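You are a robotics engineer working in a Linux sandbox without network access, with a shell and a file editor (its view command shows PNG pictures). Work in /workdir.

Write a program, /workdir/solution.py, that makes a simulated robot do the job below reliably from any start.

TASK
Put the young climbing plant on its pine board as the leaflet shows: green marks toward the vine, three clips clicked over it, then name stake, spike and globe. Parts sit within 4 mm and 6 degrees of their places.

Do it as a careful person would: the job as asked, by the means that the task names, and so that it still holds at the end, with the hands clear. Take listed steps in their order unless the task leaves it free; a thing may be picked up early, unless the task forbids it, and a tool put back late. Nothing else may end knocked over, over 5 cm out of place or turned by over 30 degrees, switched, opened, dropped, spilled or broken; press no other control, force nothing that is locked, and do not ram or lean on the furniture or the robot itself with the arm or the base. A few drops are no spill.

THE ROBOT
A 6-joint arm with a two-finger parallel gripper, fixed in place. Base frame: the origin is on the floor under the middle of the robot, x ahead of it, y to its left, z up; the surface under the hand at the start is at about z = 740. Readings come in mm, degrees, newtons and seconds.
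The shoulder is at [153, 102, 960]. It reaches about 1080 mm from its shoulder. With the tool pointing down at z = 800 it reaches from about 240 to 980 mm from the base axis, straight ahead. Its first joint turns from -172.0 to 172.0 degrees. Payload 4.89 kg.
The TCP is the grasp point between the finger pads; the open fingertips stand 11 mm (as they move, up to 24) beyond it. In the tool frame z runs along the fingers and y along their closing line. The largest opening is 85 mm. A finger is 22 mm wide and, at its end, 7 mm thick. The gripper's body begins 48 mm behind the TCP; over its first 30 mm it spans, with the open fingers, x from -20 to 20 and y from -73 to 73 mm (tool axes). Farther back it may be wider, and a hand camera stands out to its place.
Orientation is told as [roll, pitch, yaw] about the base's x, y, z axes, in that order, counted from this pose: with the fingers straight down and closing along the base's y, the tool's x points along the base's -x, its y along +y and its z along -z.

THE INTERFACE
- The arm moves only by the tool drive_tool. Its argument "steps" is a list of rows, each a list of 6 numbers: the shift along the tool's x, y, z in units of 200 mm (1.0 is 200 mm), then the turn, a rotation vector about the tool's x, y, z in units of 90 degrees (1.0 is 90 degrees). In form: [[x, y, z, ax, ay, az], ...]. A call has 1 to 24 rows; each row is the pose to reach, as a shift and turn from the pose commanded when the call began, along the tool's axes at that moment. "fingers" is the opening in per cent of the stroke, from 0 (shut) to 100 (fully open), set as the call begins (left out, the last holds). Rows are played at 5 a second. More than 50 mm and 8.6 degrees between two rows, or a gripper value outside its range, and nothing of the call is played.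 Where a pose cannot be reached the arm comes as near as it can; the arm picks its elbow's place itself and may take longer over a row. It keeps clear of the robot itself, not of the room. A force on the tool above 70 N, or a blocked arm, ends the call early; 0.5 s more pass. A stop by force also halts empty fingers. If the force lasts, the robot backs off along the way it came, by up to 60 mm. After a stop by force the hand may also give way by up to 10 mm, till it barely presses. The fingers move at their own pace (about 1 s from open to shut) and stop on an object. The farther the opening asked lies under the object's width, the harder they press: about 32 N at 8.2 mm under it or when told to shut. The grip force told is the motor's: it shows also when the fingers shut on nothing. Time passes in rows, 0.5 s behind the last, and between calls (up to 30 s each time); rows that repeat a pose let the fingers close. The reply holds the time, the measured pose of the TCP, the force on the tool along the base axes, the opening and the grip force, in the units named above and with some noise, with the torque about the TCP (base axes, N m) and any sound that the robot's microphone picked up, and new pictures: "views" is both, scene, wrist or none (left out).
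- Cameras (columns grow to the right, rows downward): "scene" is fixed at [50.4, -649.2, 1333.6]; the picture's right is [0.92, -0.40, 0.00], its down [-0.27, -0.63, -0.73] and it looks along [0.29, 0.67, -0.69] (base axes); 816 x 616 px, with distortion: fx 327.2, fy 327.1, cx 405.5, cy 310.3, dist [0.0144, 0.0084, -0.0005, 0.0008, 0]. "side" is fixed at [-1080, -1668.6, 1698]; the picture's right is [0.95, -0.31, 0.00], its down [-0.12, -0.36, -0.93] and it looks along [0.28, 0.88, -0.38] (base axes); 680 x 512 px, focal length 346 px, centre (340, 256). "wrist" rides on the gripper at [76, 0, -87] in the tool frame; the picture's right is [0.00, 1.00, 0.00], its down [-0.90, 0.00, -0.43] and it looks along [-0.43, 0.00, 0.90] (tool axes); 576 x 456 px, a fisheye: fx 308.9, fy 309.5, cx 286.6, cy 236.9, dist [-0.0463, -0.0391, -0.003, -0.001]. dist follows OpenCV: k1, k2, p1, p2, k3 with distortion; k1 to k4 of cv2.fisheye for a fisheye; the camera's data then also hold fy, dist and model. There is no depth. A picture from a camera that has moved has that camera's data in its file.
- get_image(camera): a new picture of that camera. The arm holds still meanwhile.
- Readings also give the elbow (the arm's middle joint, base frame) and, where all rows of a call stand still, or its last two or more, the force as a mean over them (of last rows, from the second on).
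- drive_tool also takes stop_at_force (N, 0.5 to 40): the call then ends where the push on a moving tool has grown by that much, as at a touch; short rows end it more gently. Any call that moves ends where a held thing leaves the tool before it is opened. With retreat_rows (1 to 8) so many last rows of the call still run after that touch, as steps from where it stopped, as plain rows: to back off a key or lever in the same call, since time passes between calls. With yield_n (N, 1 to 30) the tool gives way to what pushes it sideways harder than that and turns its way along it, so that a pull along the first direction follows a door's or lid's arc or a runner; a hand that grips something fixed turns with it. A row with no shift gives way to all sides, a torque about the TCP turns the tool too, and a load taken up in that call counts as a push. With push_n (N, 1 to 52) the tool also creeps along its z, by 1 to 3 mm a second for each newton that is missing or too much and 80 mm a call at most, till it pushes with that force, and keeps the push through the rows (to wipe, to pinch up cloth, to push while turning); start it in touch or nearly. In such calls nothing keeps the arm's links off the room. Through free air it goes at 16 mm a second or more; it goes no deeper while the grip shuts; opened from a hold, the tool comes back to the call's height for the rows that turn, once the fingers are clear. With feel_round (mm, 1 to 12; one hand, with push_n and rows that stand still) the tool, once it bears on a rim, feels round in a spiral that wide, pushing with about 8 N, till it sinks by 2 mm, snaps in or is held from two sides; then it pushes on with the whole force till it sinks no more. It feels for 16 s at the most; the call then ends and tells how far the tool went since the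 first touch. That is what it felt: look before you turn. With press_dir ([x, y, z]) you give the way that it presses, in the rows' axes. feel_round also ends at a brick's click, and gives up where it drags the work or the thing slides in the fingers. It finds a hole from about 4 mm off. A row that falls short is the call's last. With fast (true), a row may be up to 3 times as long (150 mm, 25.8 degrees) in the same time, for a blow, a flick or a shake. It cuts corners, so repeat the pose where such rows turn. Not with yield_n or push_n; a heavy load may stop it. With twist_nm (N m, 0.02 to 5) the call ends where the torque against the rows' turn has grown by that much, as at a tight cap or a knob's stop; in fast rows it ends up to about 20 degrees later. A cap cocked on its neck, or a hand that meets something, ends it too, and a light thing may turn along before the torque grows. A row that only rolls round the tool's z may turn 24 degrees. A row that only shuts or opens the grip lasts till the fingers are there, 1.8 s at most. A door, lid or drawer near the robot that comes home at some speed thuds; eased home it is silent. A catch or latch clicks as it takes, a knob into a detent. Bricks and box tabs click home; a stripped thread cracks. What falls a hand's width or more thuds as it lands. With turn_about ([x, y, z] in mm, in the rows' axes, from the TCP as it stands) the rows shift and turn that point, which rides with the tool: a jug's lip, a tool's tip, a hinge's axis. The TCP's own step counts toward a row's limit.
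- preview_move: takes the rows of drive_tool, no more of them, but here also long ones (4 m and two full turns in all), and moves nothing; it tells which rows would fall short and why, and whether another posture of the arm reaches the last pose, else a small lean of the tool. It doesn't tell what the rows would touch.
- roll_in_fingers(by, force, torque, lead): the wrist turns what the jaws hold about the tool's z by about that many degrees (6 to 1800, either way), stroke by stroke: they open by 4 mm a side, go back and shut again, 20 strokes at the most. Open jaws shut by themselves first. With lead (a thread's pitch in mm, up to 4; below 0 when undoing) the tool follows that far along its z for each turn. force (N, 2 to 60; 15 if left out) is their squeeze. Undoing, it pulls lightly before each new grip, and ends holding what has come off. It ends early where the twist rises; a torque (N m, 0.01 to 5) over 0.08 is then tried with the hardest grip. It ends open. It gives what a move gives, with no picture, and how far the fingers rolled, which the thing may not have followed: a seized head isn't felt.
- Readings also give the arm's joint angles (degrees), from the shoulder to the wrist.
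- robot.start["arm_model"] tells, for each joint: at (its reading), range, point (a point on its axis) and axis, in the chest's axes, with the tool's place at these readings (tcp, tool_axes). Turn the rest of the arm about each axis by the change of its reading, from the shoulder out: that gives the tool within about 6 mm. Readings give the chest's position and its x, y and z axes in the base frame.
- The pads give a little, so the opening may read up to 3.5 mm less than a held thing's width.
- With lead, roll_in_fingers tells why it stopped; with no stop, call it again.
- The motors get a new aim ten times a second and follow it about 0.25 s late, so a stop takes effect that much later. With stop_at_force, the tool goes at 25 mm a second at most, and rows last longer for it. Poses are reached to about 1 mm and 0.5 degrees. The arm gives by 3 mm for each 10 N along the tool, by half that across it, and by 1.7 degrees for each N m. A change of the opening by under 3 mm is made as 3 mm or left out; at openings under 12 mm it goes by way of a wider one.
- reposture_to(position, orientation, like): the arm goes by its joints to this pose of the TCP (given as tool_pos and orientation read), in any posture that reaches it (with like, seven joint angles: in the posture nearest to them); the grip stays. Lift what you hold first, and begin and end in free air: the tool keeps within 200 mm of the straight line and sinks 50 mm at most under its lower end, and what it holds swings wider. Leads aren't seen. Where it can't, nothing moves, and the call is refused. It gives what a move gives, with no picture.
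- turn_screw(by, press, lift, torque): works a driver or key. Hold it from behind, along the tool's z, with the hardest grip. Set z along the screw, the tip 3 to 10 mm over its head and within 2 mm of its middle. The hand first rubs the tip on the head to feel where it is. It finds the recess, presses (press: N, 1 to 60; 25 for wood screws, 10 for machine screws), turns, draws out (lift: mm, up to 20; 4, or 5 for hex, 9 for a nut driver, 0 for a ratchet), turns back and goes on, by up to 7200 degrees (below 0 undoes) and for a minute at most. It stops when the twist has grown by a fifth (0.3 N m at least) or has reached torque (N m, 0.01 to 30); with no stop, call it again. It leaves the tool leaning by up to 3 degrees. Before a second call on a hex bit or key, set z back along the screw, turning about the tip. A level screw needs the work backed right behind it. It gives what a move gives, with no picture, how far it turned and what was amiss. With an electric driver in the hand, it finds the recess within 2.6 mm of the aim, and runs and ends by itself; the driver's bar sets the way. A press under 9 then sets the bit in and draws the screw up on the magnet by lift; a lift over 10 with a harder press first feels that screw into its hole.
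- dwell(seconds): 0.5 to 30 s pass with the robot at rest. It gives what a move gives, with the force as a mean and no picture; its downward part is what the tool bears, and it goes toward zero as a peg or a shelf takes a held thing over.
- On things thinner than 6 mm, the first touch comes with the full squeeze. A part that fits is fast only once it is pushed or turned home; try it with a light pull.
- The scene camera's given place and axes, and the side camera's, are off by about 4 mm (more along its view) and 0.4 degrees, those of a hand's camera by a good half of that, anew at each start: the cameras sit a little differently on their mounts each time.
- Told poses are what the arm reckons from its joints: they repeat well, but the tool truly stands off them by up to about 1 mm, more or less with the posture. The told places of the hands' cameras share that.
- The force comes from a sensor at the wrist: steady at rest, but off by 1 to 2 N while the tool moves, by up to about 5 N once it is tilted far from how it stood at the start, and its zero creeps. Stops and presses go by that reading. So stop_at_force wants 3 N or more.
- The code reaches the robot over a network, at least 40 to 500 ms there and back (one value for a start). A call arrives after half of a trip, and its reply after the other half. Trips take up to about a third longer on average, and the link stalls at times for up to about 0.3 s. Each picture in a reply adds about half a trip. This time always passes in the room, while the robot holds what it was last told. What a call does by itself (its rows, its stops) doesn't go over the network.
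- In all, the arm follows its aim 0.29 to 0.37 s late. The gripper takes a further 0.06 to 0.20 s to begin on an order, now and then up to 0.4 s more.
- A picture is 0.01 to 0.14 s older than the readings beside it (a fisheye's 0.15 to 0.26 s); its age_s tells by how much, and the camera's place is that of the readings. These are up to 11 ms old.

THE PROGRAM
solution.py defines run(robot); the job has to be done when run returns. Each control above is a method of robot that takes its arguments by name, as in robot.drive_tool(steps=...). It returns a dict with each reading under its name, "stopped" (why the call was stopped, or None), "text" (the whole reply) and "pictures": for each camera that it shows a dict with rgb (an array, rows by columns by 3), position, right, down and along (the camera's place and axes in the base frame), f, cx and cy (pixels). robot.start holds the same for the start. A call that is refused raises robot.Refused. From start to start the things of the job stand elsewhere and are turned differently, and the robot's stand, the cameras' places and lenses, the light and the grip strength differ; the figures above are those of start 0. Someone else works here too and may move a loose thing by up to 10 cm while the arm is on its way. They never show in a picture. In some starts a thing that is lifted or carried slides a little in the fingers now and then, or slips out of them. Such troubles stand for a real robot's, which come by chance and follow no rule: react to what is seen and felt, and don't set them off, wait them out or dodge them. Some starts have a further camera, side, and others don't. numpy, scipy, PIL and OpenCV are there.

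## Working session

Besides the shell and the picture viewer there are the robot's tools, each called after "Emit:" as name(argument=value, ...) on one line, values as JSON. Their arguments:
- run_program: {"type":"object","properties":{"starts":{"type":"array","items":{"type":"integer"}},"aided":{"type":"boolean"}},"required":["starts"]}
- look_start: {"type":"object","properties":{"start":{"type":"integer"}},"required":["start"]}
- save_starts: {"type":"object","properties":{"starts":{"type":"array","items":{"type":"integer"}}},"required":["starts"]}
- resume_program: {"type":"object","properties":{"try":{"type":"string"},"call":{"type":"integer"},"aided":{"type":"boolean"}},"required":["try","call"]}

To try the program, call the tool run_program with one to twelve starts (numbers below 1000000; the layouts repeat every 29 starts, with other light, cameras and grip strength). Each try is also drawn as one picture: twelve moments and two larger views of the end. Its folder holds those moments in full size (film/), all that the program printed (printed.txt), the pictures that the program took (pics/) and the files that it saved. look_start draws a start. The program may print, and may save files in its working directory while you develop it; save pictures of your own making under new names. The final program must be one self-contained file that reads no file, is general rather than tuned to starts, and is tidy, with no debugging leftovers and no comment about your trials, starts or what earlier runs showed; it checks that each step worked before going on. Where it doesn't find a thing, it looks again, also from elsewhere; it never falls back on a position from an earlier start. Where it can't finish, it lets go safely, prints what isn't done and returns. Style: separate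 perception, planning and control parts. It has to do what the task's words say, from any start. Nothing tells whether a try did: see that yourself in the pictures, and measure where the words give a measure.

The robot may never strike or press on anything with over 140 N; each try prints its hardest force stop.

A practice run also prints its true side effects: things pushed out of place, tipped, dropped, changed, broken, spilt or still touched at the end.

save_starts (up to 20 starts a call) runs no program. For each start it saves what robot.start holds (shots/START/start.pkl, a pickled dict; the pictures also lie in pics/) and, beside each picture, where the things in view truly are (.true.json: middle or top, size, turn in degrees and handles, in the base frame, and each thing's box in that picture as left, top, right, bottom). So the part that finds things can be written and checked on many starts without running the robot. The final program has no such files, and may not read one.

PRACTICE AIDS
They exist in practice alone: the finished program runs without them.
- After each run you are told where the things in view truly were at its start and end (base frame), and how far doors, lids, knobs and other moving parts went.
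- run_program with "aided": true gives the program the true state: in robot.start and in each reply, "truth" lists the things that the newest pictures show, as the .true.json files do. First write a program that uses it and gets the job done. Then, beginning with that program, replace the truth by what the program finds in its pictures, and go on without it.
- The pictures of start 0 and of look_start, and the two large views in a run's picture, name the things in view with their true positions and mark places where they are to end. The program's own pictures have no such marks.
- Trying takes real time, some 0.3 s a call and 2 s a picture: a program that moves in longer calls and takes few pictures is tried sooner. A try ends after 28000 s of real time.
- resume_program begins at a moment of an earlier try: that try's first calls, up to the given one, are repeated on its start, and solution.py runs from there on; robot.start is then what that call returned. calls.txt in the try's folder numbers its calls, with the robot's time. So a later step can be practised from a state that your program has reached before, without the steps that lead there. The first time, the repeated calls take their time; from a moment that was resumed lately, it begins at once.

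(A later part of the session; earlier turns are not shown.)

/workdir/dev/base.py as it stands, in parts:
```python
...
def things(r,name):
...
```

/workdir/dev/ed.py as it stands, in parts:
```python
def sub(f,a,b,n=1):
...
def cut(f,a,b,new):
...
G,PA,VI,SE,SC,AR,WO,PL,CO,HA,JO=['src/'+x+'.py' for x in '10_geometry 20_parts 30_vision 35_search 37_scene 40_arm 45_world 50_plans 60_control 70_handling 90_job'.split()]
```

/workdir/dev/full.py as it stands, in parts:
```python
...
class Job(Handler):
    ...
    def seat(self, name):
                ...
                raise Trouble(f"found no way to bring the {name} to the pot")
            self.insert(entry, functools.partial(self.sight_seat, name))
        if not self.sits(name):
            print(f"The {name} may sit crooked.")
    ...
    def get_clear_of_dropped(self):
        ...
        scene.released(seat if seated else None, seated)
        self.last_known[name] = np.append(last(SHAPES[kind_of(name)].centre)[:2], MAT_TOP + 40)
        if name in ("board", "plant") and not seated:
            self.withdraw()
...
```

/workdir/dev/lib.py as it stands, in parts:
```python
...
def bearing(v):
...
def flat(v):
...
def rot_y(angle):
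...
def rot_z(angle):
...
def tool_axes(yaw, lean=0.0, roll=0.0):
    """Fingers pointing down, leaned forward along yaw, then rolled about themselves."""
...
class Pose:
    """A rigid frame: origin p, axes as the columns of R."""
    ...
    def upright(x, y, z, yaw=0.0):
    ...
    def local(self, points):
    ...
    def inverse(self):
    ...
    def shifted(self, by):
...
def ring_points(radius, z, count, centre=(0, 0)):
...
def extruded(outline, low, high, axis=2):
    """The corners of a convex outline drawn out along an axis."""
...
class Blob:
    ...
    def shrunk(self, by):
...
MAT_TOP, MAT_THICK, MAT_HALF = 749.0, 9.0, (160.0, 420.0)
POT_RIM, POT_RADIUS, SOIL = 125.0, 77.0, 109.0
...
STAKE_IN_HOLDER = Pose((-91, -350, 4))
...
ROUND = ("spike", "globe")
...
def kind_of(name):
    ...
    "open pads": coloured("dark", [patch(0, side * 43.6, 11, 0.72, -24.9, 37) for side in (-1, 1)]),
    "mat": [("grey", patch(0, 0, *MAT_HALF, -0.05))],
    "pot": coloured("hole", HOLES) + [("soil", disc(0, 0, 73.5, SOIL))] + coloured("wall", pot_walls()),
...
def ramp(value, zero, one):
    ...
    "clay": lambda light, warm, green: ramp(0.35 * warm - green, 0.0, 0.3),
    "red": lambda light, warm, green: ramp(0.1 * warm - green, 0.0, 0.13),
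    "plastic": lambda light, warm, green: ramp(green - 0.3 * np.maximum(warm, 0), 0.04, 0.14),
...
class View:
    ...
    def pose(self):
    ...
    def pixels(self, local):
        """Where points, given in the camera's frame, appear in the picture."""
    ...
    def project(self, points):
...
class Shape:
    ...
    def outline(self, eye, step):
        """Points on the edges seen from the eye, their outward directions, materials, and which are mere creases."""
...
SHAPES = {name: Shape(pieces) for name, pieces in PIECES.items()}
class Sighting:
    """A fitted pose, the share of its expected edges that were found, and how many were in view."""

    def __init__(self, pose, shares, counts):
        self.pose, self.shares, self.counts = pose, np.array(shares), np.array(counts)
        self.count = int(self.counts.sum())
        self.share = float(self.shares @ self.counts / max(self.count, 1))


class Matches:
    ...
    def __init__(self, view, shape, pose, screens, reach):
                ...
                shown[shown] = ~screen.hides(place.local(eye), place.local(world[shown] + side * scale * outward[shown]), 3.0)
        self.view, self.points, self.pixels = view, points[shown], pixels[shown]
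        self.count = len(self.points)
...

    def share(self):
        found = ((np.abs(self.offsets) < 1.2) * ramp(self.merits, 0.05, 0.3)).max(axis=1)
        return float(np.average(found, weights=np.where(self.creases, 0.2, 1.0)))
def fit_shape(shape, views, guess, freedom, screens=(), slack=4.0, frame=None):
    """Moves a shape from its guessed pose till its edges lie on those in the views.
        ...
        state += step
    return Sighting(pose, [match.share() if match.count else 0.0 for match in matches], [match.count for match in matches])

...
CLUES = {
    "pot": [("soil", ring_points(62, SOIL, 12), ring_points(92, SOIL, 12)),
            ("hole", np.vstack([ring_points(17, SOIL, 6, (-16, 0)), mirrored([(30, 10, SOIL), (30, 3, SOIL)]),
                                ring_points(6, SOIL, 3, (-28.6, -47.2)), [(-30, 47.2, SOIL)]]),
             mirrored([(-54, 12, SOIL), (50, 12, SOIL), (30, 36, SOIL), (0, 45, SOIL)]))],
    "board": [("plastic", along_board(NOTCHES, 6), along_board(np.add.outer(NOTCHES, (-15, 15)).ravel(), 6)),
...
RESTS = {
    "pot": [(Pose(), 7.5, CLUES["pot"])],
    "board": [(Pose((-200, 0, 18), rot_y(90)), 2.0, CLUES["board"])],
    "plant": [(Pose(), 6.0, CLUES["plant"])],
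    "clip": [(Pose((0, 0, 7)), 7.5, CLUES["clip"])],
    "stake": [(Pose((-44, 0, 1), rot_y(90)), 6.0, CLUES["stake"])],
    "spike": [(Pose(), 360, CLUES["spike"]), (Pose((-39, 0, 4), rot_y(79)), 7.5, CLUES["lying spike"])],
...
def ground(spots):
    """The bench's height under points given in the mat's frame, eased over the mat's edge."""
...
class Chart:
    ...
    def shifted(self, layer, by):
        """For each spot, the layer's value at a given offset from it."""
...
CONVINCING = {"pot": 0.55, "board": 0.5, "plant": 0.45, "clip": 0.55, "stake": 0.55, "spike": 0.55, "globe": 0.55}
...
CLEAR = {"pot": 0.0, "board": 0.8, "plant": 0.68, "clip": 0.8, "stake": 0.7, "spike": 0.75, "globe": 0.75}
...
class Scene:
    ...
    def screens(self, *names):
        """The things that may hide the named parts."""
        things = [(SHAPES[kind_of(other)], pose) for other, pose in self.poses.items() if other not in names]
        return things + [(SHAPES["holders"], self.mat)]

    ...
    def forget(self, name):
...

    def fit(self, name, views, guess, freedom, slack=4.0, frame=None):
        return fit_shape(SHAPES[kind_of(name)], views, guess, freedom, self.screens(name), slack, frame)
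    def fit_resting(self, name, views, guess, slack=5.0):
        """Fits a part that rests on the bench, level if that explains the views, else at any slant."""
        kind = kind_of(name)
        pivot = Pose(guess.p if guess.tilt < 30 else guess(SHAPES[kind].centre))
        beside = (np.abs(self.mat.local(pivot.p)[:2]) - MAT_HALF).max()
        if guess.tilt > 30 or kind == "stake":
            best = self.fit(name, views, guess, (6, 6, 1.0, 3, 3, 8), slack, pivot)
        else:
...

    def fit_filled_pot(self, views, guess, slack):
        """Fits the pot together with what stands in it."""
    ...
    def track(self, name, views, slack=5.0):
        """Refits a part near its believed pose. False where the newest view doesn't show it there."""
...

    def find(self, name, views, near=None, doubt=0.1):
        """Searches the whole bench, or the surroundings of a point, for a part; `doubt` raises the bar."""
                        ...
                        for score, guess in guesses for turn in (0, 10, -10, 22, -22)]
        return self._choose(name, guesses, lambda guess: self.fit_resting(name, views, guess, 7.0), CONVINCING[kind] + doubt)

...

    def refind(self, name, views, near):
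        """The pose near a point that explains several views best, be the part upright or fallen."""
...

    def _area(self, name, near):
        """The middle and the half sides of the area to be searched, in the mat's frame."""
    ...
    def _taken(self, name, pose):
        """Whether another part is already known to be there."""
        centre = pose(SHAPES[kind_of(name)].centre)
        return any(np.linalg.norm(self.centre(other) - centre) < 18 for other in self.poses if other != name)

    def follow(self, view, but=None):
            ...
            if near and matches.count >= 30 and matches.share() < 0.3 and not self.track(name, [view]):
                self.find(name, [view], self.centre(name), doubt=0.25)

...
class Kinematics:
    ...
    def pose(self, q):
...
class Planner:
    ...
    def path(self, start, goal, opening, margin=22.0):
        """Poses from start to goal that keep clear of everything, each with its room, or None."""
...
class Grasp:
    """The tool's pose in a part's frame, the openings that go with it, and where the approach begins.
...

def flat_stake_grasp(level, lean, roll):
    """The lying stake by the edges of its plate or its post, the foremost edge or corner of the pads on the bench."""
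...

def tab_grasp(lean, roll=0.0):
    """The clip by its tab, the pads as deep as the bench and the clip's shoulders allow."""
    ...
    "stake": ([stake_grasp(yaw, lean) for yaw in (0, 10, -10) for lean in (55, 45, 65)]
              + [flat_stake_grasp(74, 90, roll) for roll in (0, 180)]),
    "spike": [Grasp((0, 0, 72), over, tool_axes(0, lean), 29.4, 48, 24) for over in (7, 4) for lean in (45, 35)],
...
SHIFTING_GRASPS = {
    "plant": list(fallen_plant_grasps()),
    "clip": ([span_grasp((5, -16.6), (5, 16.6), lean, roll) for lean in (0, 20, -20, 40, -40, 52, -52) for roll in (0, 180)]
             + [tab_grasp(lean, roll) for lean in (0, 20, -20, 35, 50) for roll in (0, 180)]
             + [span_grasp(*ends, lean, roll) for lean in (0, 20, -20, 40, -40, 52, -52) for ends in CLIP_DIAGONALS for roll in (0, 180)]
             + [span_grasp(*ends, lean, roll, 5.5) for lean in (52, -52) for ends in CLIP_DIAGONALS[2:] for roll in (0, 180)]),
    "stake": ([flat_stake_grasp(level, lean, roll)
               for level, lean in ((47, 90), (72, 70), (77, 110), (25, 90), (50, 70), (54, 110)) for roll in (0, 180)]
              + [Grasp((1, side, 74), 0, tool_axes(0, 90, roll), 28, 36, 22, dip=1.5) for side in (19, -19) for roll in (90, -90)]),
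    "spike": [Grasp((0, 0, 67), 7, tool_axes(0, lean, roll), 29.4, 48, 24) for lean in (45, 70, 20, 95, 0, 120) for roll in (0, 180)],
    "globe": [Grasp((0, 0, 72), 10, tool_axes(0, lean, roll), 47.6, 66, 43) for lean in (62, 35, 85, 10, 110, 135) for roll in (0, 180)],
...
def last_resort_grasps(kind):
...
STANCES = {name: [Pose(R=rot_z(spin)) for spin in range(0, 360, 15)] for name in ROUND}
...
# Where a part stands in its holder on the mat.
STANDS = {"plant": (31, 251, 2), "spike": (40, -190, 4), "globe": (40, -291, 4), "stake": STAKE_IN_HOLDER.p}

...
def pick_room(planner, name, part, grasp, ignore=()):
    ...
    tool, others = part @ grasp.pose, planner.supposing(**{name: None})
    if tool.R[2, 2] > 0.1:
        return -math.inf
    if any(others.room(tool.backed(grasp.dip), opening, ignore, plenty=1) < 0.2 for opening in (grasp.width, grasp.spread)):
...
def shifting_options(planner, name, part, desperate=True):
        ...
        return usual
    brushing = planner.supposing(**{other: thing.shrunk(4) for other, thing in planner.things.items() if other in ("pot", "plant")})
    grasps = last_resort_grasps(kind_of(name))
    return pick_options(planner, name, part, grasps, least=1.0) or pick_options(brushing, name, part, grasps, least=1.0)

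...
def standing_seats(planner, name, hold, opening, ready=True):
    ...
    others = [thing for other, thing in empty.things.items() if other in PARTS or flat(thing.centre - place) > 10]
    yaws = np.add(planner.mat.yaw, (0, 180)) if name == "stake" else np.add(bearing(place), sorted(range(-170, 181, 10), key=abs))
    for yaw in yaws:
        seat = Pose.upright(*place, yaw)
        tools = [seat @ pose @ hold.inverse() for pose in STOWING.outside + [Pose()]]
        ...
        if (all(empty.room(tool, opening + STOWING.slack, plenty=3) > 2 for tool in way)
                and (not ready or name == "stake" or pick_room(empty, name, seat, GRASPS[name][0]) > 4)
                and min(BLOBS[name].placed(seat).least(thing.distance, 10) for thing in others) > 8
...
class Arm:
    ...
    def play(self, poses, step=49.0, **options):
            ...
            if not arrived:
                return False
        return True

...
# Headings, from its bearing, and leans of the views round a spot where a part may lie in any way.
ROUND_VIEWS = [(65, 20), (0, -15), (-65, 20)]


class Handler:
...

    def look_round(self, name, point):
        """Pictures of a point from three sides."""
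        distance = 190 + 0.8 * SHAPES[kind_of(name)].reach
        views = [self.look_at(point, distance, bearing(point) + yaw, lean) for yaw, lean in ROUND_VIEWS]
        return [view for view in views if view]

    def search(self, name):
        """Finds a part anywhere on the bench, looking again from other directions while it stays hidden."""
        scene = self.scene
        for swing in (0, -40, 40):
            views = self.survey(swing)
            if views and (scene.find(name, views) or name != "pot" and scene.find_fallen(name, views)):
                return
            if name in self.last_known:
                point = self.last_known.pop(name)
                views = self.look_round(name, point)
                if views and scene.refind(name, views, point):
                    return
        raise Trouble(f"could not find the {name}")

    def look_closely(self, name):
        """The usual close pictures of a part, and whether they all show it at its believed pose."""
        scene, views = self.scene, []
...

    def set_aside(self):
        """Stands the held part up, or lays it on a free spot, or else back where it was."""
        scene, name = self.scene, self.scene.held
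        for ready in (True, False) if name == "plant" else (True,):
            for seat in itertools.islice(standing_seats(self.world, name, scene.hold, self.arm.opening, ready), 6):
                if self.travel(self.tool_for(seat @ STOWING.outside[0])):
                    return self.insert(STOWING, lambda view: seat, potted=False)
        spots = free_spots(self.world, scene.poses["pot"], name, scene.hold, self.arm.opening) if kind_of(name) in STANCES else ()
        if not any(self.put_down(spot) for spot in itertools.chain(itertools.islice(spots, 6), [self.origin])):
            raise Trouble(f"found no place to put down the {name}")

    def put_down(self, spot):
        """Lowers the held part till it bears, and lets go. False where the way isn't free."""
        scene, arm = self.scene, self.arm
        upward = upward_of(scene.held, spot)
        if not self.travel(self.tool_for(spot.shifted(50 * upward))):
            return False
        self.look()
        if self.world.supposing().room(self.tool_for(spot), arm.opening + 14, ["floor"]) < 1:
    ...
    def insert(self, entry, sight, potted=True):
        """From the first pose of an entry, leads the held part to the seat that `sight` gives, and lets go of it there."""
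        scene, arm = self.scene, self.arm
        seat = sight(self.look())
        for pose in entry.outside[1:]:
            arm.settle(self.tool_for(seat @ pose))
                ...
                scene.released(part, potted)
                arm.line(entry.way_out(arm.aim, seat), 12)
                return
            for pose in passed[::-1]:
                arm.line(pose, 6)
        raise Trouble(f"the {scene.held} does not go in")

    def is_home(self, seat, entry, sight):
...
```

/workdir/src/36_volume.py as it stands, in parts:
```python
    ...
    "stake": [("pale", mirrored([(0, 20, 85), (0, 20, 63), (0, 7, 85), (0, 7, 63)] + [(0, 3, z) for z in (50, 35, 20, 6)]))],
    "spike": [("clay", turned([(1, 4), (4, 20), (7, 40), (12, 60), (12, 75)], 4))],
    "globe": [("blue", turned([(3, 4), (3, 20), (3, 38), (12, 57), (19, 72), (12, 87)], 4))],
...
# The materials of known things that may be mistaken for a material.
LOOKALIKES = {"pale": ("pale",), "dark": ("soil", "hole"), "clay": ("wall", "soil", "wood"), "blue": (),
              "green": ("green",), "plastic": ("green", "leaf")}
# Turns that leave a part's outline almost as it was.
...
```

```bash
cd /workdir; dev/lg.sh 054_start23 600 700 | grep -v "move" | cut -c1-150 | head -50; python3 v/t21.py 054_start21 clip | tail -3; tail -c 2500 runs/054_start21/printed.txt | head -c 300
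```

```text
## 054_start23
[602 1061s] PICK FAILED
[604 1063s] track stake ok 1.0/170 e[ 1.8 -0.8 -2.8] y50.1 t89/90 look_closely<locate
[606 1066s] track stake ok 0.99/175 e[ 0.8 -0.6 -1.5] y-12.2 t89/90 look_closely<locate
[612 1076s] track stake ok 0.91/141 e[ 0.5 -0.5 -1.3] y-31.0 t89/90 refind<locate
[612 1076s] PICK stake 10 tilt 0 room 28
[615 1082s] track stake ok 0.99/166 e[-0.1 -0.7 -1. ] y-29.5 t89/90 pick<pick
[622 1095s] PICK FAILED
stake: could not pick up the stake
[622 1095s] STEP FAILED stake
[623 1098s] ===== spike cpu 105
[625 1101s] track spike ok 0.97/131 e[-0.1  0.4 -1.5] y0.0 t79/79 look_closely<locate
[625 1101s] PICK spike s2 tilt 0 room 6
[628 1107s] track spike ok 1.0/147 e[-1.1  0.1 -1.6] y0.0 t80/79 pick<pick
[634 1117s] FORCED DROP spike [872.1 -61.5 854.4]
spike: forced
[645 1134s] find spike ok 0/0 e[-0.1 -2.4 -0.2] y0.0 t86/79 search<locate
[647 1140s] track spike ok 0.87/99 e[-0.6 -1.2 -0.7] y0.0 t81/79 look_closely<locate
spike: the spike cannot be grasped where it is
[649 1148s] track pot ok 0.88/176 e[ 0.   0.9 -0.2] y0.4 t0/0 look_closely<locate
[651 1151s] track pot ok 0.84/189 e[ 0.3  0.5 -0.2] y0.4 t0/0 look_closely<locate
[653 1153s] track spike ok 0.94/99 e[-0.8 -1.  -1.3] y0.0 t81/79 look_closely<locate
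spike: the spike cannot be grasped where it is
[655 1161s] track pot ok 0.9/175 e[0.3 1.1 0. ] y0.4 t0/0 look_closely<locate
[657 1164s] track pot ok 0.85/187 e[ 0.4  1.  -0.1] y0.4 t0/0 look_closely<locate
[659 1166s] track spike ok 0.93/100 e[ 0.6  0.4 -1.4] y0.0 t86/79 look_closely<locate
[664 1175s] track spike ok 0.99/120 e[-2.1  1.3 -1. ] y0.0 t80/79 follow<look_at
[667 1184s] track spike NO 0.95/21 e[-2.1  1.3 -1. ] y0.0 t80/79 refind<locate
[667 1184s] find spike ok 0.4/20 e[-0.2 -0.4 -0.9] y0.0 t81/79 refind<locate
[667 1184s] FALLEN spike NO 0.39/73  refind<locate
spike: the spike cannot be grasped where it is
[667 1184s] STEP FAILED spike
[668 1198s] ===== globe cpu 130
[670 1203s] track globe ok 0.86/156 e[-0.7  0.6 -1.2] y0.0 t0/0 look_closely<locate
[670 1203s] PICK globe 0 tilt 0 room 23
[673 1208s] track globe ok 0.71/175 e[-0.6  0.5 -1.6] y0.0 t0/0 pick<pick
[679 1218s] FORCED DROP globe [1005.8 -264.8  884.8]
globe: forced
[690 1235s] find globe ok 1.0/2 e[-0.9 -0.3 -0.1] y0.0 t0/0 search<locate
[692 1242s] track globe ok 0.87/160 e[-0.5  0.9 -1.1] y0.0 t0/0 look_closely<locate
[692 1242s] PICK globe 0 tilt 0 room 24
[695 1247s] track globe ok 0.76/176 e[-0.4  0.9 -1.3] y0.0 t0/0 pick<pick
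712 look_at<look_closely<locate<take green vine clip [831.0, -68.0, 994.0] 90 170.0
712 look_at<look_closely<locate<take green vine clip [831.0, -68.0, 1064.0] 90 -10.0
712 look_at<look_closely<locate<take green vine clip [831.0, -68.0, 924.0] 90 -10.0
^^^^^^^^^^^^^^^^^^^^^^^^^^^^^^^^^^
  File "solution.py", line 2702, in attempt
    try: _attempt(s,label,*a)
         ~~~~~~~~^^^^^^^^^^^^
  File "solution.py", line 2568, in attempt
    step(*names)
    ~~~~^^^^^^^^
  File "solution.py", line 2493, in seat
    self.take(name)
    ~~~~~~~~~^^^^^^
  
```

```bash
cd /workdir; dev/lg.sh 054_start24 | cut -c1-150 | head -48
```

```text
## 054_start24
[13 23s] find board ok 0.82/112 e[-2.3  3.5  3.7] y-0.4 t-1/0 find_bench
[13 23s] find clip 1 ok 0.93/68 e[-2.3  2.8 -5.3] y0.0 t80/90 find_bench
[13 23s] find clip 2 ok 0.92/44 e[-3.5  3.2 -2.8] y-0.0 t83/90 find_bench
[13 23s] find clip 3 ok 0.67/62 e[-3.3  1.6  0.1] y-0.8 t90/90 find_bench
[13 23s] find stake ok 0.93/55 e[-8.2  4.   3.6] y-1.6 t3/3 find_bench
[13 23s] find spike ok 0.73/36 e[-4.4  2.8  0. ] y0.0 t0/0 find_bench
[33 85s] PICK clip 3 s42 tilt 0 room 5
clip 1: forced
[129 262s] find clip 1 NO 0.48/28  search<locate
[129 262s] FALLEN clip 1 ok 0.64/33 0.78 e[ 0.2  9.3 -9.8] y18.5 t29/98 up[0.84, -0.25, 0.48] search<locate
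[131 274s] track clip 1 ok 0.63/181 e[ 0.5  5.4 -8.2] y6.5 t35/98 look_closely<locate
[140 298s] FALLEN clip 1 NO 0.77/30  refind<locate
[140 298s] PICK clip 1 s3 tilt 0 room 4
[215 435s] track board ok 0.8/63 e[-1.1  3.6  0.1] y0.7 t89/89 sits<seat
[218 446s] track clip 3 ok 0.78/84 e[-2.2  4.8 -0.3] y0.2 t90/90 follow<click
[233 487s] track clip 3 ok 0.98/42 e[ 7.  -3.4 -4.5] y2.2 t88/90 follow<pick
clip 2: forced
[252 520s] find clip 2 NO 0.0/1  search<locate
[252 520s] FALLEN clip 2 ok 0.79/19 0.77 e[-1.6 -0.2  5.2] y0.6 t87/90 up[-0.02, -0.04, 1.0] search<locate
[254 532s] track clip 2 ok 0.97/103 e[-1.3  2.8  3.7] y-0.3 t88/90 look_closely<locate
[262 555s] FALLEN clip 2 NO 0.7/145  refind<locate
clip 2: the clip 2 cannot be grasped where it is
clip 2: the clip 2 cannot be grasped where it is
[298 672s] FALLEN clip 2 NO 0.59/137  refind<locate
clip 2: the clip 2 cannot be grasped where it is
[298 672s] STEP FAILED clip 2
clip 3: the clip 3 cannot be grasped where it is
[318 751s] PICK clip 3 s56 tilt 0 room 13
[322 762s] track globe ok 0.94/89 e[ 3.7  3.6 -0.1] y0.0 t0/0 follow<pick
[398 906s]  move travel<seat F [ 1.6 -1.5 -0.2] w 62.6 g 0.1 p [708.9, -133.4, 967.6]  heard: thud
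stake: forced
[407 919s] find stake ok 0.56/16 e[287.6  46.7 -10.4] y-55.3 t90/72 search<locate
[409 928s] track stake ok 0.5/85 e[298.1  48.2 -10.7] y-57.1 t88/72 look_closely<locate
[411 931s] track stake ok 0.53/169 e[299.9  49.7 -16.7] y-57.0 t90/72 look_closely<locate
[415 935s] track stake ok 0.59/115 e[303.9  48.1 -17.9] y-60.0 t96/72 refind<locate
[415 935s] FALLEN stake NO 0.55/116  refind<locate
stake: the stake cannot be grasped where it is
[421 954s] track globe ok 0.78/103 e[-1.5  4.  -0.9] y0.0 t0/0 follow<look_at
[421 954s] track stake NO 0.61/68 e[303.9  48.1 -17.9] y-60.0 t96/72 look_closely<locate
[421 954s] find stake NO 0.6/86  locate<take
[425 959s] track stake ok 0.6/146 e[300.7  49.9 -17. ] y-57.0 t90/72 refind<locate
[425 959s] FALLEN stake NO 0.52/53  refind<locate
[428 974s] track stake ok 0.67/147 e[302.1  51.9 -19.7] y-57.7 t92/72 pick<pick
[428 974s] PICK FAILED
[430 979s] track stake ok 0.54/85 e[289.6  60.6 -26.1] y-56.8 t86/72 look_closely<locate
[432 982s] track stake NO 0.36/171 e[289.6  60.6 -26.1] y-56.8 t86/72 look_closely<locate
[432 982s] find stake NO 0.65/152  locate<take
```

```bash
cd /workdir; cat v/t15.py; cat v/mc.py; python3 v/t15.py 054_start24 262 "clip 2" | cut -c1-150 | head -30; grep -h "track stake ok" runs/053*/printed.txt runs/052*/printed.txt | awk '{split($6,a,"/"); print a[1], $NF}' | sort -n | head -12
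```

```text
import sys; sys.path.insert(0,'/workdir/dev')
from vt import *
def diag(R,k,name):
    s=R.after(k); st=pickle.load(open(f'/workdir/shots/{R.n%29}/start.pkl','rb')); pl=Planner(Kinematics(st)); pl.learn(s); part=s.poses[name]; o=pl.supposing(**{name:None}); kind=kind_of(name)
    print('part',part.p,part.tilt,'mat',s.mat.local(part.p),'floor',pl.floor)
    for tag,G in (('n',GRASPS[kind]),('s',SHIFTING_GRASPS.get(kind,[]))):
        for i,g in enumerate(G):
            best=max(STANCES.get(name,[Pose()]),key=lambda st:(pick_room(pl,name,part@st,g),o.room(part@st@g.pose,g.spread)))
            t=part@best@g.pose
            print(tag,i,f'{pick_room(pl,name,part@best,g):.1f} down {t.R[2,2]:.2f} |',why(o,t,g.spread),'|',why(o,part@best@g.standoff,g.spread),'|',why(o,t.shifted(30*Z),g.spread))
if __name__=='__main__': diag(Run(sys.argv[1]),int(sys.argv[2]),sys.argv[3])
# mc.py name mode seed count : can a fallen part be taken?
import sys,collections; sys.path.insert(0,'/workdir/dev')
from vt import *
name,mode,seed,count=sys.argv[1],sys.argv[2],int(sys.argv[3]),int(sys.argv[4]); kind=kind_of(name)
P=BLOBS[kind].points; P=np.vstack([c for _,c in PIECES[kind]]); H=ConvexHull(P); com=np.array({'clip':(-2,0,0),'spike':(0,0,53),'globe':(0,0,64),'stake':(0,0,60),'board':(0,0,203)}[kind])
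rests={}
for eq,s in zip(H.equations,H.simplices):
    n=eq[:3]; q=com-(n@com+eq[3])*n; w=np.linalg.lstsq(np.vstack([P[s].T,np.ones(3)]),np.r_[q,1],rcond=None)[0]
    if w.min()>-0.05: rests[tuple(np.round(n*8))]=n
rests=list(rests.values())
if kind in ROUND: rests=[(RESTS[kind][1][0].R.T@-Z)]+([Z] if 'up' in mode else [])
if kind in('stake','board'): rests=[X,-X]
if kind=='clip': rests=[n for n in rests if abs(n[0])<.9 and (abs(n[2])<.5)==('side' in mode)]; print(np.round(rests,2))
rng=np.random.default_rng(seed); c=collections.Counter(); S=pickle.load(open('/workdir/v/scenes.pkl','rb'))
for n,s0 in S.items():
    st=pickle.load(open(f'/workdir/shots/{n}/start.pkl','rb')); s=copy.deepcopy(s0); pl=Planner(Kinematics(st))
    if name not in s.poses: continue
    p0=s.centre(name)
    for o in PARTS[1:PARTS.index(name)]: s.poses[o]=seat_of(o,s.poses); s.potted.append(o)
    out=[]
    for i in range(count):
        for _ in range(200):
            R=rot_z(rng.uniform(0,360))@Rotation.align_vectors([-Z],[rests[rng.integers(len(rests))]])[0].as_matrix()
            if 'soil' in mode: spot=s.poses['pot']((rng.uniform(-55,-5),rng.normal()*22,0)); z=749+SOIL+3*(flat(s.poses['pot'].local(spot)+(16,0,0))<36)
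            else: f=rng.uniform(0,1)*('way' in mode); spot=p0+f*(s.poses['pot']((-90,0,0))-p0)+rng.normal(size=3)*45; z=749-9*((np.abs(s.mat.local(spot)[:2])-MAT_HALF).max()>0)
            pose=Pose(np.r_[spot[:2],0],R)@Pose(-com); pose.p[2]+=z+.3-pose(P)[:,2].min()
            s.place(name,pose); pl.learn(s); B=pl.things[name]; loc=s.mat.local(B.points)
            if 'soil' not in mode and flat(spot-s.poses['pot'].p)<62: continue
            if 'soil' in mode and np.hypot(*s.poses['pot'].local(B.points).T[:2]).max()>72: continue
            if min(B.least(t.distance,10) for k,t in pl.things.items() if k!=name and not('soil' in mode and k=='pot'))>-.5*('soil' in mode)-1 and pl._room_from_back(B.points)>-3 and pl._height(B.points)>-2 and loc[:,0].min()>-230 and np.abs(loc[:,1]).max()<560: break
        else: continue
        t=time.process_time(); pose=s.poses[name]; seat=seat_of(name,s.poses)
        o=pick_options(pl,name,pose,[g for g in GRASPS[kind] if entry_room(pl,name,seat,g)>0]); r=best_room(o); tag=f'n{r:.0f}'
        if r<ROOMY:
            other=part_to_shift(pl,name,s.loose,r)
            if other==name:
                o2=shifting_options(pl,name,pose); g=o2[0][1]; tag=f's{SHIFTING_GRASPS[kind].index(g)}/{o2[0][2]:.0f}' if g in SHIFTING_GRASPS.get(kind,[]) else f'r{last_resort_grasps(kind).index(g)}/{o2[0][2]:.0f}'
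                s.lifted(name,g.pose.inverse(),False); pl.learn(s)
                if not any(standing_seats(pl,name,s.hold,g.width)) and not (kind in STANCES and any(free_spots(pl,s.poses['pot'],name,s.hold,g.width))): tag='X'+tag
                s.released(pose)
            elif other: tag='o'+other[0]
            elif not o: tag='NONE'; pickle.dump((n,s),open(f'/workdir/v/none{kind}{c["N"]}.pkl','wb')); tag+=str((s.poses['pot'] if 'soil' in mode else s.mat).local(s.centre(name))[:2].round(0))
        c[tag[0]]+=1; out.append(f'{tag}'+(f'({time.process_time()-t:.0f}s)' if time.process_time()-t>8 else ''))
    if 'v' in mode: print(n,*out,flush=True)
    else: c['list']=0; [print(n,x,end='; ') for x in out if x[0] in 'NX' or '(' in x]
print(name,mode,dict(c))
part [755.9  -63.48 864.87] 2.1584858605971062 mat [ 70.17 -69.14 115.87] floor 749.0
n 0 -inf down -0.69 | pot:-4 plant:5 |  | 
n 1 -inf down -0.77 | pot:-4 plant:5 |  | 
n 2 -inf down -0.59 | pot:-4 plant:3 |  | 
n 3 -inf down -0.85 | pot:-4 plant:5 |  | 
s 0 -inf down -1.00 | pot:-3 board:-19 plant:-44 clip 1:-3 | board:-15 plant:-8 clip 1:9 | board:-18 plant:-39 clip 1:-0
s 1 -inf down -1.00 | pot:-3 board:-19 plant:-44 clip 1:-3 | board:-15 plant:-8 clip 1:9 | board:-18 plant:-39 clip 1:-0
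s 2 -inf down -0.93 | pot:-3 plant:-1 clip 1:8 | plant:15 | plant:-1 clip 1:5
s 3 -inf down -0.93 | pot:-3 plant:-1 clip 1:8 | plant:7 | plant:-1 clip 1:5
s 4 -inf down -0.95 | pot:-2 board:-25 plant:-37 clip 1:-8 | board:-21 plant:-37 clip 1:5 | board:-26 plant:-45 clip 1:-3
s 5 -inf down -0.95 | pot:-2 board:-25 plant:-37 clip 1:-8 | board:-21 plant:-37 clip 1:5 | board:-26 plant:-45 clip 1:-3
s 6 -inf down -0.75 | pot:-2 plant:-1 |  | clip 1:12
s 7 -inf down -0.75 | pot:-2 plant:-1 |  | clip 1:12
s 8 -inf down -0.78 | pot:-3 board:-36 plant:-24 clip 1:-8 | board:-43 plant:-25 clip 1:7 | board:-35 plant:-28 clip 1:-7
s 9 -inf down -0.78 | pot:-3 board:-36 plant:-24 clip 1:-8 | board:-43 plant:-25 clip 1:7 | board:-35 plant:-28 clip 1:-7
s 10 -inf down -0.59 | pot:-2 plant:-1 |  | clip 1:15
s 11 -inf down -0.59 | pot:-2 plant:-1 |  | clip 1:15
s 12 -inf down -0.64 | pot:-3 board:-43 plant:-30 clip 1:-8 | board:-21 plant:-8 clip 1:9 | board:-43 plant:-29 clip 1:-9
s 13 -inf down -0.64 | pot:-3 board:-43 plant:-30 clip 1:-8 | board:-21 plant:-8 clip 1:9 | board:-43 plant:-29 clip 1:-9
s 14 -inf down -1.00 | pot:-4 board:2 plant:-42 | board:5 plant:-7 | board:2 plant:-39
s 15 -inf down -1.00 | pot:-4 board:2 plant:-42 | board:5 plant:-7 | board:2 plant:-39
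s 16 -inf down -0.93 | pot:-4 plant:3 |  | 
s 17 -inf down -0.93 | pot:-4 plant:3 |  | 
s 18 -inf down -0.95 | pot:-4 board:-43 plant:-45 clip 1:-1 | board:-28 plant:-43 clip 1:13 | board:-45 plant:-44 clip 1:10
s 19 -inf down -0.95 | pot:-4 board:-43 plant:-45 clip 1:-1 | board:-28 plant:-43 clip 1:13 | board:-45 plant:-44 clip 1:10
s 20 -inf down -0.80 | pot:-4 plant:6 |  | 
s 21 -inf down -0.80 | pot:-4 plant:6 |  | 
s 22 -inf down -0.62 | pot:-4 plant:4 |  | 
s 23 -inf down -0.62 | pot:-4 plant:4 |  | 
s 24 -inf down -1.00 | pot:-2 board:-23 plant:-45 clip 1:-8 | board:-19 plant:-8 clip 1:3 | board:-22 plant:-39 clip 1:-2
0.4 pick<pick
0.57 pick<pick
0.67 sits<seat
0.71 pick<pick
0.77 sits<seat
0.8 sits<seat
0.8 sits<seat
0.81 look_closely<locate
0.81 sits<seat
0.82 sits<seat
0.83 look_closely<locate
0.83 pick<pick
```

```bash
cd /workdir; python3 v/t15.py 054_start23 647 spike | cut -c1-150 | head -30; python3 - <<'E'
import sys; sys.path.insert(0,'/workdir/dev')
from vt import *
s=Run('054_start23').after(647); p=s.poses['pot'].inverse()@s.poses['spike']; print(p.p,p((0,0,78)),s.mat.local(s.poses['spike'].p),s.mat.local(s.leaflet.p))
E
```

```text
part [792.51 -75.19 753.33] 81.18645109662025 mat [  29.37 -101.45    4.33] floor 749.0
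n 0 -inf down -0.78 | base:-3 self:-3 plant:-25 clip 2:-4 | kin None | kin [ -4.  82.   4.  54. 114. -58.]
n 1 -inf down -0.41 | base:-20 self:-20 board:-22 clip 1:-22 | base:6 self:6 | base:9 self:9 pot:-13 board:-22 plant:-22 clip 1:-25 clip 2:-19
n 2 -inf down -0.46 | base:-17 self:-17 pot:-39 board:-38 plant:-18 | base:-3 self:-3 | base:-10 self:-10 pot:-12 board:-38 plant:-23 clip 1:-38
n 3 -inf down -0.41 | base:-18 self:-18 board:-20 clip 1:-21 | base:7 self:7 | base:9 self:9 pot:-14 board:-20 plant:-19 clip 1:-22 clip 2:-18
s 0 -inf down -0.78 | base:-4 self:-4 plant:-21 | kin None | pot:-1 plant:-17 clip 2:14 clip 3:-4
s 1 -inf down -0.78 | base:-4 self:-4 plant:-21 | kin None | pot:-1 plant:-17 clip 2:14 clip 3:-4
s 2 -inf down -0.86 | base:-7 self:-7 | kin None | kin [-12.  79.   8.  56.  90. -73.]
s 3 -inf down -0.86 | base:-7 self:-7 | kin None | kin [-12.  79.   8.  56.  90. 107.]
s 4 -inf down -0.31 | base:-31 self:-25 | kin None | base:-14 self:5 board:-31 plant:-16 clip 2:-33
s 5 -inf down -0.31 | base:-31 self:-25 | kin None | base:-14 self:5 board:-31 plant:-16 clip 2:-33
s 6 -inf down -0.84 | base:-8 self:-8 |  | pot:-2
s 7 -inf down -0.84 | base:-8 self:-8 |  | pot:-2
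s 8 -inf down -0.15 | kin None | kin None | kin None
s 9 -inf down -0.15 | kin None | kin None | kin None
s 10 -inf down -0.66 | base:-11 self:-11 | holder 4:7 | pot:-4
s 11 -inf down -0.66 | base:-11 self:-11 | holder 4:7 | pot:-4
[-87.33 -57.49   4.82] [ -25.68 -103.75   16.78] [  29.37 -101.45    4.33] [268. -64.  -9.]
```

```bash
cd /workdir; dev/lg.sh 054_start23 930 950 | cut -c1-170; sed -n 1,40p dev/ed.py
```

```text
## 054_start23
[930 1576s] STEP FAILED globe
[932 1581s] weigh globe 0.83/250 e[ 1.  -0.1 -1. ] y0.0 t1/2 d [-2.   0.7 -1.   0.5  3.6  2.3] insert<set_aside
[936 1585s] weigh globe 0.85/250 e[ 0.8 -0.2 -1.8] y0.0 t0/3 d [-2.1  0.7 -1.   0.6  3.8  2.4] insert<set_aside
[940 1590s]  move line<insert<set_aside F [-1.3  1.3 -0.5] w 47.5 g 14.5 p [921.9, -198.5, 855.2] stopped in row 7: the force on the tool changed by a
[942 1592s] weigh globe 0.88/250 e[ 1.3  0.3 -1.2] y0.0 t1/2 d [-2.6  0.7 -0.9  0.6  4.2  2.6] insert<set_aside
[946 1597s]  move line<insert<set_aside F [-1.4  1.1  0.1] w 47.5 g 14.1 p [924.1, -198.9, 855.3] stopped in row 7: the force on the tool changed by a
[948 1599s] weigh globe 0.83/250 e[ 0.7 -0.1 -1.3] y0.0 t0/3 d [-3.2  0.7 -0.8  0.7  4.6  2.6] insert<set_aside
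def sub(f,a,b,n=1):
    f='/workdir/'+f; s=open(f).read(); assert s.count(a)>=1,(f,a); s=s.replace(a,b) if n==0 else s.replace(a,b,n); open(f,'w').write(s)
def cut(f,a,b,new):
    f='/workdir/'+f; s=open(f).read(); i=s.index(a); j=s.index(b,i) if b else len(s); open(f,'w').write(s[:i]+new+s[j:])
G,PA,VI,SE,SC,AR,WO,PL,CO,HA,JO=['src/'+x+'.py' for x in '10_geometry 20_parts 30_vision 35_search 37_scene 40_arm 45_world 50_plans 60_control 70_handling 90_job'.split()]
```

```bash
cd /workdir; cat > v/t23.py <<'E'
import sys; sys.path.insert(0,'/workdir/dev')
from vt import *
ims=[]
for run,k in (('054_start23',932),('054_start23',936),('054_start21',632),('054_start21',634)):
    r=Run(run); v=r.view(k); s=r.scene(k)
    c=v.project(s.mat([(40,-270,20)]))[0]; z=3.0 if k<700 else 2.0
    A=np.array([[z,0,200-z*c[0]],[0,z,200-z*c[1]]]); im=cv2.warpAffine(np.ascontiguousarray(v.raw[:,:,::-1]),A,(400,400),flags=cv2.INTER_CUBIC)
    for P in (ring_points(14.5,30,24,(40,-291)),ring_points(7.5,30,12,(40,-291)),ring_points(17,34,24,(40,-190))):
        for p in v.project(s.mat(P)): cv2.circle(im,tuple(np.round(p@A[:,:2].T+A[:,2]).astype(int).tolist()),1,(0,0,255),-1)
    ims.append(im)
sheet(ims,4)
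E
python3 v/t23.py
```

```text
(no output)
```

View /workdir/v/a.png

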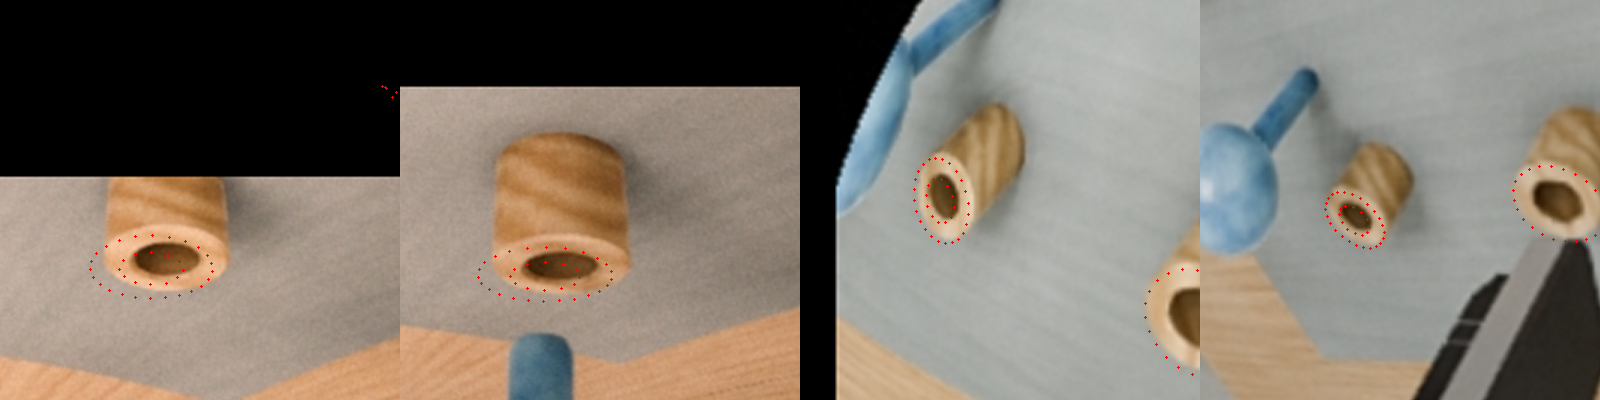

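```bash
cd /workdir/dev; cat > /tmp/e.py <<'E'
from ed import *
VO='src/36_volume.py'
sub(VI,'''    "red": lambda light, warm, green: ramp(0.1 * warm - green, 0.0, 0.13),''','''    "red": lambda light, warm, green: np.maximum(ramp(0.1 * warm - green, 0.06, 0.11), ramp(warm, 0.7, 0.95)),''')
sub(VI,'''    """A fitted pose, the share of its expected edges that were found, and how many were in view."""

    def __init__(self, pose, shares, counts):
        self.pose, self.shares, self.counts = pose, np.array(shares), np.array(counts)
        self.count = int(self.counts.sum())
        self.share = float(self.shares @ self.counts / max(self.count, 1))
''','''    """A fitted pose, the share of its expected edges that were found, and how many were in view: per view and in all."""

    def __init__(self, pose, matches):
        self.pose = pose
        self.shares = np.array([match.share() if match.count else 0.0 for match in matches])
        self.counts = np.array([match.count for match in matches])
        weights = self.counts * [match.breadth() if match.count else 0.0 for match in matches]
        self.count = int(weights.sum())
        self.share = float(self.shares @ weights / max(weights.sum(), 1))
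''')
sub(VI,'''    return Sighting(pose, [match.share() if match.count else 0.0 for match in matches], [match.count for match in matches])''','''    return Sighting(pose, matches)''')
sub(VI,'''    def share(self):
''','''    def breadth(self):
        """How far the view counts as evidence: not at all where the shape is a mere line, which any edge would match."""
        return float(ramp(min(cv2.minAreaRect(self.outline.astype(np.float32))[1]), 3, 8))

    def share(self):
''')
sub(VI,'''        self.view, self.points, self.pixels = view, points[shown], pixels[shown]''','''        self.view, self.outline, self.points, self.pixels = view, pixels, points[shown], pixels[shown]''')
sub(PA,'''    "mat": [''','''    "leaflet": [("print", extruded([(0, 0), (3, 0), (207, 285), (204, 285)], -212, 212, 1))],
    "mat": [''')
sub(SE,'''    "stake": [(Pose((-44, 0, 1), rot_y(90)), 6.0, CLUES["stake"])],''','''    "stake": [(Pose((-44, 0, 4.25), rot_y(72.8) @ rot_z(-90)), 6.0, CLUES["stake"]), (Pose((-44, 0, 1), rot_y(90)), 6.0, CLUES["stake"])],''')
sub(VO,'''"spike": [("clay",''','''"spike": [("red",''')
sub(VO,'''LOOKALIKES = {"pale": ("pale",), "dark": ("soil", "hole"), "clay": ("wall", "soil", "wood"), "blue": (),
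              "green": ("green",), "plastic": ("green", "leaf")}''','''LOOKALIKES = {"pale": ("print", "pale", "wall"), "dark": ("soil", "hole"), "red": ("print", "wood"), "blue": (),
              "green": ("green",), "plastic": ("green", "leaf")}''')
sub(SC,'''        return things + [(SHAPES["holders"], self.mat)]''','''        return things + [(SHAPES[name], pose) for name, pose in (("holders", self.mat), ("leaflet", self.leaflet)) if pose]''')
sub(SC,'''    def fit(self, name, views''','''    def fit_holders(self, view, near):
        """Corrects the mat's place by the holders that a close view shows near a point."""
        others = [screen for screen in self.screens() if screen[0] is not SHAPES["holders"]]
        sighting = fit_shape(SHAPES["holders"], [view], self.mat, (4, 4, 0.01, 0.01, 0.01, 0.2), others, 5.0, Pose(near))
        if sighting.count >= 12 and sighting.share > 0.5:
            self.mat = sighting.pose

    def fit(self, name, views''')
sub(SC,'''        if guess.tilt > 30 or kind == "stake":
            best''','''        lying = self._lying_like(kind, guess)
        if lying:
            best = self.fit(name, views, lying, (8, 8, 0.1, 0.2, 0.2, 8), slack, Pose(lying(SHAPES[kind].centre)))
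        elif guess.tilt > 30 or kind == "stake":
            best''')
sub(SC,'''    def fit_filled_pot(''','''    def _lying_like(self, kind, pose):
        """The way in which a small part lies plainly on the mat or the bench, where that is close to a pose."""
        middle = self.mat.local(pose(SHAPES[kind].centre))
        height = ground(middle)
        for rest, _, _ in RESTS[kind] if kind in ("stake",) + ROUND and height in (0, -MAT_THICK) else ():
            lying = Pose((0, 0, height), rot_z(bearing(pose.R[:, 2]) - self.mat.yaw)) @ rest
            error = middle - lying(SHAPES[kind].centre)
            if rest.tilt > 30 and abs(error[2]) < 7 and np.abs(np.abs(pose.R[2]) - np.abs(rest.R[2])).max() < 0.2:
                return self.mat @ lying.shifted(error * (1, 1, 0))
        return None

    def fit_filled_pot(''')
cut(SC,'''    def find(self, name''','''        kind = kind_of(name)
        chart''','''    def find(self, name, views, near=None, bar=0.0):
        """Searches the whole bench, or the surroundings of a point, for a part that rests as usual; its share has to beat `bar`."""
''')
sub(SC,'''7.0), CONVINCING[kind] + doubt)''','''7.0), max(bar, CONVINCING[kind] + 0.1))''')
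sub(SC,'''self.find(name, [view], self.centre(name), doubt=0.25)''','''self.find(name, [view], self.centre(name), bar=0.8)''')
cut(SC,'''    def refind(''','''    def _area(''','''    def refind(self, name, views, *places):
        """The pose near one of some points, or at None anywhere, that explains the views best, be the part upright or fallen."""
        share = self.shares[name] if name in self.poses and self.track(name, views) else 0.0
        ways = (self.find, self.find_fallen) if name != "pot" and len(views) > 1 else (self.find,)
        for near, find in itertools.product(places, ways):
            if share < CLEAR[kind_of(name)] + 0.05 and find(name, views, near, share + 0.04):
                share = self.shares[name]
        return share > 0

''')
sub(SC,'''        """Whether another part is already known to be there."""
        centre = pose(SHAPES[kind_of(name)].centre)
        return any(''','''        """Whether the leaflet or another part is already known to be there."""
        centre = pose(SHAPES[kind_of(name)].centre)
        if self.leaflet and self.leaflet.local(centre)[0] > -5 and abs(self.leaflet.local(centre)[1]) < 220:
            return True
        return any(''')
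# plans
cut(PL,'''def flat_stake_grasp''','''def tab_grasp''','''def flat_stake_grasp(level, lean, roll=0):
    """The lying stake by the edges of its plate or its post, with the corners of the pads down on the bench."""
    width, axes = 46.0 if level > 60 else 12.0, tool_axes(0, lean, roll)
    return Grasp((1, 0, level) - 11 * np.sign(axes[0, 0]) * axes[:, 0], 0, axes, width, width + 8, width - 6, dip=1.5)


''')
sub(PL,'''[flat_stake_grasp(74, 90, roll) for roll in (0, 180)]),''','''[flat_stake_grasp(72, lean) for lean in (75, 45, 65, 55)]),''')
cut(PL,'''    "stake": ([flat_stake_grasp(level, lean, roll)''','''    "spike": [Grasp((0, 0, 67)''','''    "stake": ([flat_stake_grasp(level, lean, roll) for level, lean in ((72, 75), (76, 105), (50, 75), (53, 105), (72, 55), (76, 125),
                                                                       (53, 125), (76, 142), (72, 40), (30, 105), (30, 130)) for roll in (0, 180)]
              + [Grasp((0, -13, 74), 6, tool_axes(90, lean, roll), 2.0, 24, give=1.2) for lean in (73, 50, 95, 30, 115) for roll in (0, 180)]),
''')
sub(PL,''', "globe": (40, -291, 4), "stake": STAKE_IN_HOLDER.p}''',''', "globe": (40, -291, 4)}''')
sub(PL,'''    if tool.R[2, 2] > 0.1:
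''','''    if tool.R[2, 2] > 0.1 or grasp.dip and part.R[2, 0] > -0.9:
''')
sub(PL,'''    yaws = np.add(planner.mat.yaw, (0, 180)) if name == "stake" else np.add(bearing(place), sorted(range(-170, 181, 10), key=abs))
    for yaw in yaws:
        seat = Pose.upright(*place, yaw)''','''    for turn in sorted(range(-170, 181, 10), key=abs):
        seat = Pose.upright(*place, bearing(place) + turn)''')
sub(PL,'''(not ready or name == "stake" or pick_room''','''(not ready or pick_room''')
sub(PL,'''thing.shrunk(4) for other, thing in planner.things.items() if other in ("pot", "plant")})
    grasps = last_resort_grasps(kind_of(name))
    return pick_options(planner, name, part, grasps, least=1.0) or pick_options(brushing, name, part, grasps, least=1.0)''','''thing.shrunk(5) for other, thing in planner.things.items() if other in ("pot", "plant")})
    grasps = last_resort_grasps(kind_of(name))
    return (pick_options(planner, name, part, grasps, least=1.0)
            or pick_options(brushing, name, part, SHIFTING_GRASPS[kind_of(name)] + grasps if grasps else [], least=1.0))''')
# handling
cut(HA,'''    def look_round(''','''    def look_closely(''','''    def look_round(self, name, point):
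        """Pictures of a point from three sides, past what may hide it."""
        distance, pot = 190 + 0.8 * SHAPES[kind_of(name)].reach, self.scene.poses.get("pot")
        on_pot = name != "pot" and pot is not None and flat(point - pot.p) < POT_RADIUS and point[2] > pot.p[2] + SOIL - 20
        wishes = [(distance, (pot.yaw if on_pot else bearing(point)) + yaw, lean) for yaw, lean in (SOIL_VIEWS if on_pot else ROUND_VIEWS)]
        views = [self.look_at(point, *wish, name) or self.look_at(point, *wish) for wish in wishes]
        return [view for view in views if view]

    def search(self, name):
        """Finds a part anywhere on the bench, first where it was lost, and from other directions while it stays hidden."""
        lost = self.last_known.pop(name, None)
        if name in self.scene.poses:
            self.scene.forget(name)
        for swing in (0, -40, 40):
            views = self.survey(swing)
            if lost is not None and not swing:
                views += self.look_round(name, lost)
            if views and self.scene.refind(name, views, *([] if lost is None else [lost]), None):
                return
        raise Trouble(f"could not find the {name}")

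''')
sub(HA,'''ROUND_VIEWS = [(65, 20), (0, -15), (-65, 20)]
''','''ROUND_VIEWS = [(65, 20), (0, -15), (-65, 20)]
SOIL_VIEWS = [(50, 35), (0, 20), (-50, 35)]
''')
cut(HA,'''    def set_aside(''','''    def put_down(''','''    def set_aside(self):
        """Stands the held part up, or lays it on a free spot, or else back where it was."""
        scene, name = self.scene, self.scene.held
        seats = (seat for ready in ((True, False) if name == "plant" else (True,))
                 for seat in itertools.islice(standing_seats(self.world, name, scene.hold, self.arm.opening, ready), 6))
        seat = next((seat for seat in seats if self.travel(self.tool_for(seat @ STOWING.outside[0]))), None)
        if seat and self.insert(STOWING, functools.partial(self.sight_stand, scene.mat.inverse() @ seat), potted=False):
            return
        spots = free_spots(self.world, scene.poses["pot"], name, scene.hold, self.arm.opening) if kind_of(name) in STANCES else ()
        if not any(self.put_down(spot) for spot in itertools.chain(itertools.islice(spots, 6), [self.origin])):
            raise Trouble(f"found no place to put down the {name}")

    def sight_stand(self, stand, view):
        """A seat in a holder on the mat, from a fresh fit of that holder."""
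        self.scene.fit_holders(view, self.scene.mat(stand.p))
        return self.scene.mat @ stand

''')
sub(HA,'''and lets go of it there."""''','''and lets go of it there.

        False where it does not go in.
        """''')
sub(HA,'''                arm.line(entry.way_out(arm.aim, seat), 12)
                return
''','''                arm.line(entry.way_out(arm.aim, seat), 12)
                return True
''')
sub(HA,'''        raise Trouble(f"the {scene.held} does not go in")
''','''        return False
''')
sub(JO,'''            self.insert(entry, functools.partial(self.sight_seat, name))
''','''            if not self.insert(entry, functools.partial(self.sight_seat, name)):
                raise Trouble(f"the {name} does not go in")
''')
sub(JO,'''        self.last_known[name] = np.append(last(SHAPES[kind_of(name)].centre)[:2], MAT_TOP + 40)
''','''        middle = last(SHAPES[kind_of(name)].centre)
        over_pot = flat(middle - scene.poses["pot"].p) < POT_RADIUS
        self.last_known[name] = np.append(middle[:2], MAT_TOP + 30 + SOIL * over_pot)
''')
E
PYTHONPATH=. python3 /tmp/e.py; cd ..; dev/mk.sh; cat > v/t24.py <<'E'
import sys; sys.path.insert(0,'/workdir/dev')
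from vt import *
def go(run,name,keys,near):
    r=Run(run); views=[r.view(k) for k in keys]; tr=[t for v in views for t in v.truth or [] if KEY[kind_of(name)][0] in t['name']]
    for label in ('find','find_fallen'):
      for nr in ([None]+([np.array(tr[0]['centre'])+(30,20,0)] if near else [])):
        s=r.scene(keys[0]); s.poses.pop(name,None); t=time.time(); ok=getattr(s,label)(name,views,nr)
        print(run,name,label,'near' if nr is not None else 'all',ok and (round(s.shares[name],2),terr(name,s.poses[name],tr),s.poses[name].R[2]),f'{time.time()-t:.1f}s')
go('054_start21','stake',[428,430,432,434],1)
go('054_start21','stake',[428,430,432,434,632,634],1)
go('054_start24','stake',[401,403,405,407],1)
go('054_start21','spike',[624,626,628,630],1)
go('054_start21','spike',[624,626,628,630,632,634,637],1)
E
python3 v/t24.py
```

```text
054_start21 stake find all False 2.7s
054_start21 stake find near (0.95, array([-0.62,  0.68,  0.19]), array([ 0.  , -0.95,  0.3 ])) 2.1s
054_start21 stake find_fallen all False 3.6s
054_start21 stake find_fallen near False 3.8s
054_start21 stake find all False 3.0s
054_start21 stake find near (0.97, array([-0.69,  0.74,  0.17]), array([-0.  , -0.95,  0.3 ])) 1.3s
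054_start21 stake find_fallen all False 4.2s
054_start21 stake find_fallen near False 4.0s
054_start24 stake find all False 1.9s
054_start24 stake find near False 0.8s
054_start24 stake find_fallen all False 3.7s
054_start24 stake find_fallen near False 3.4s
054_start21 spike find all False 3.9s
054_start21 spike find near False 1.4s
054_start21 spike find_fallen all False 4.5s
054_start21 spike find_fallen near (0.9, array([-0.55, -0.12, -3.31]), array([ 0.01, -0.01,  1.  ])) 4.0s
054_start21 spike find all False 5.2s
054_start21 spike find near False 3.6s
054_start21 spike find_fallen all False 7.9s
054_start21 spike find_fallen near (0.88, array([-0.24,  0.1 , -3.75]), array([ 0., -0.,  1.])) 5.7s
```

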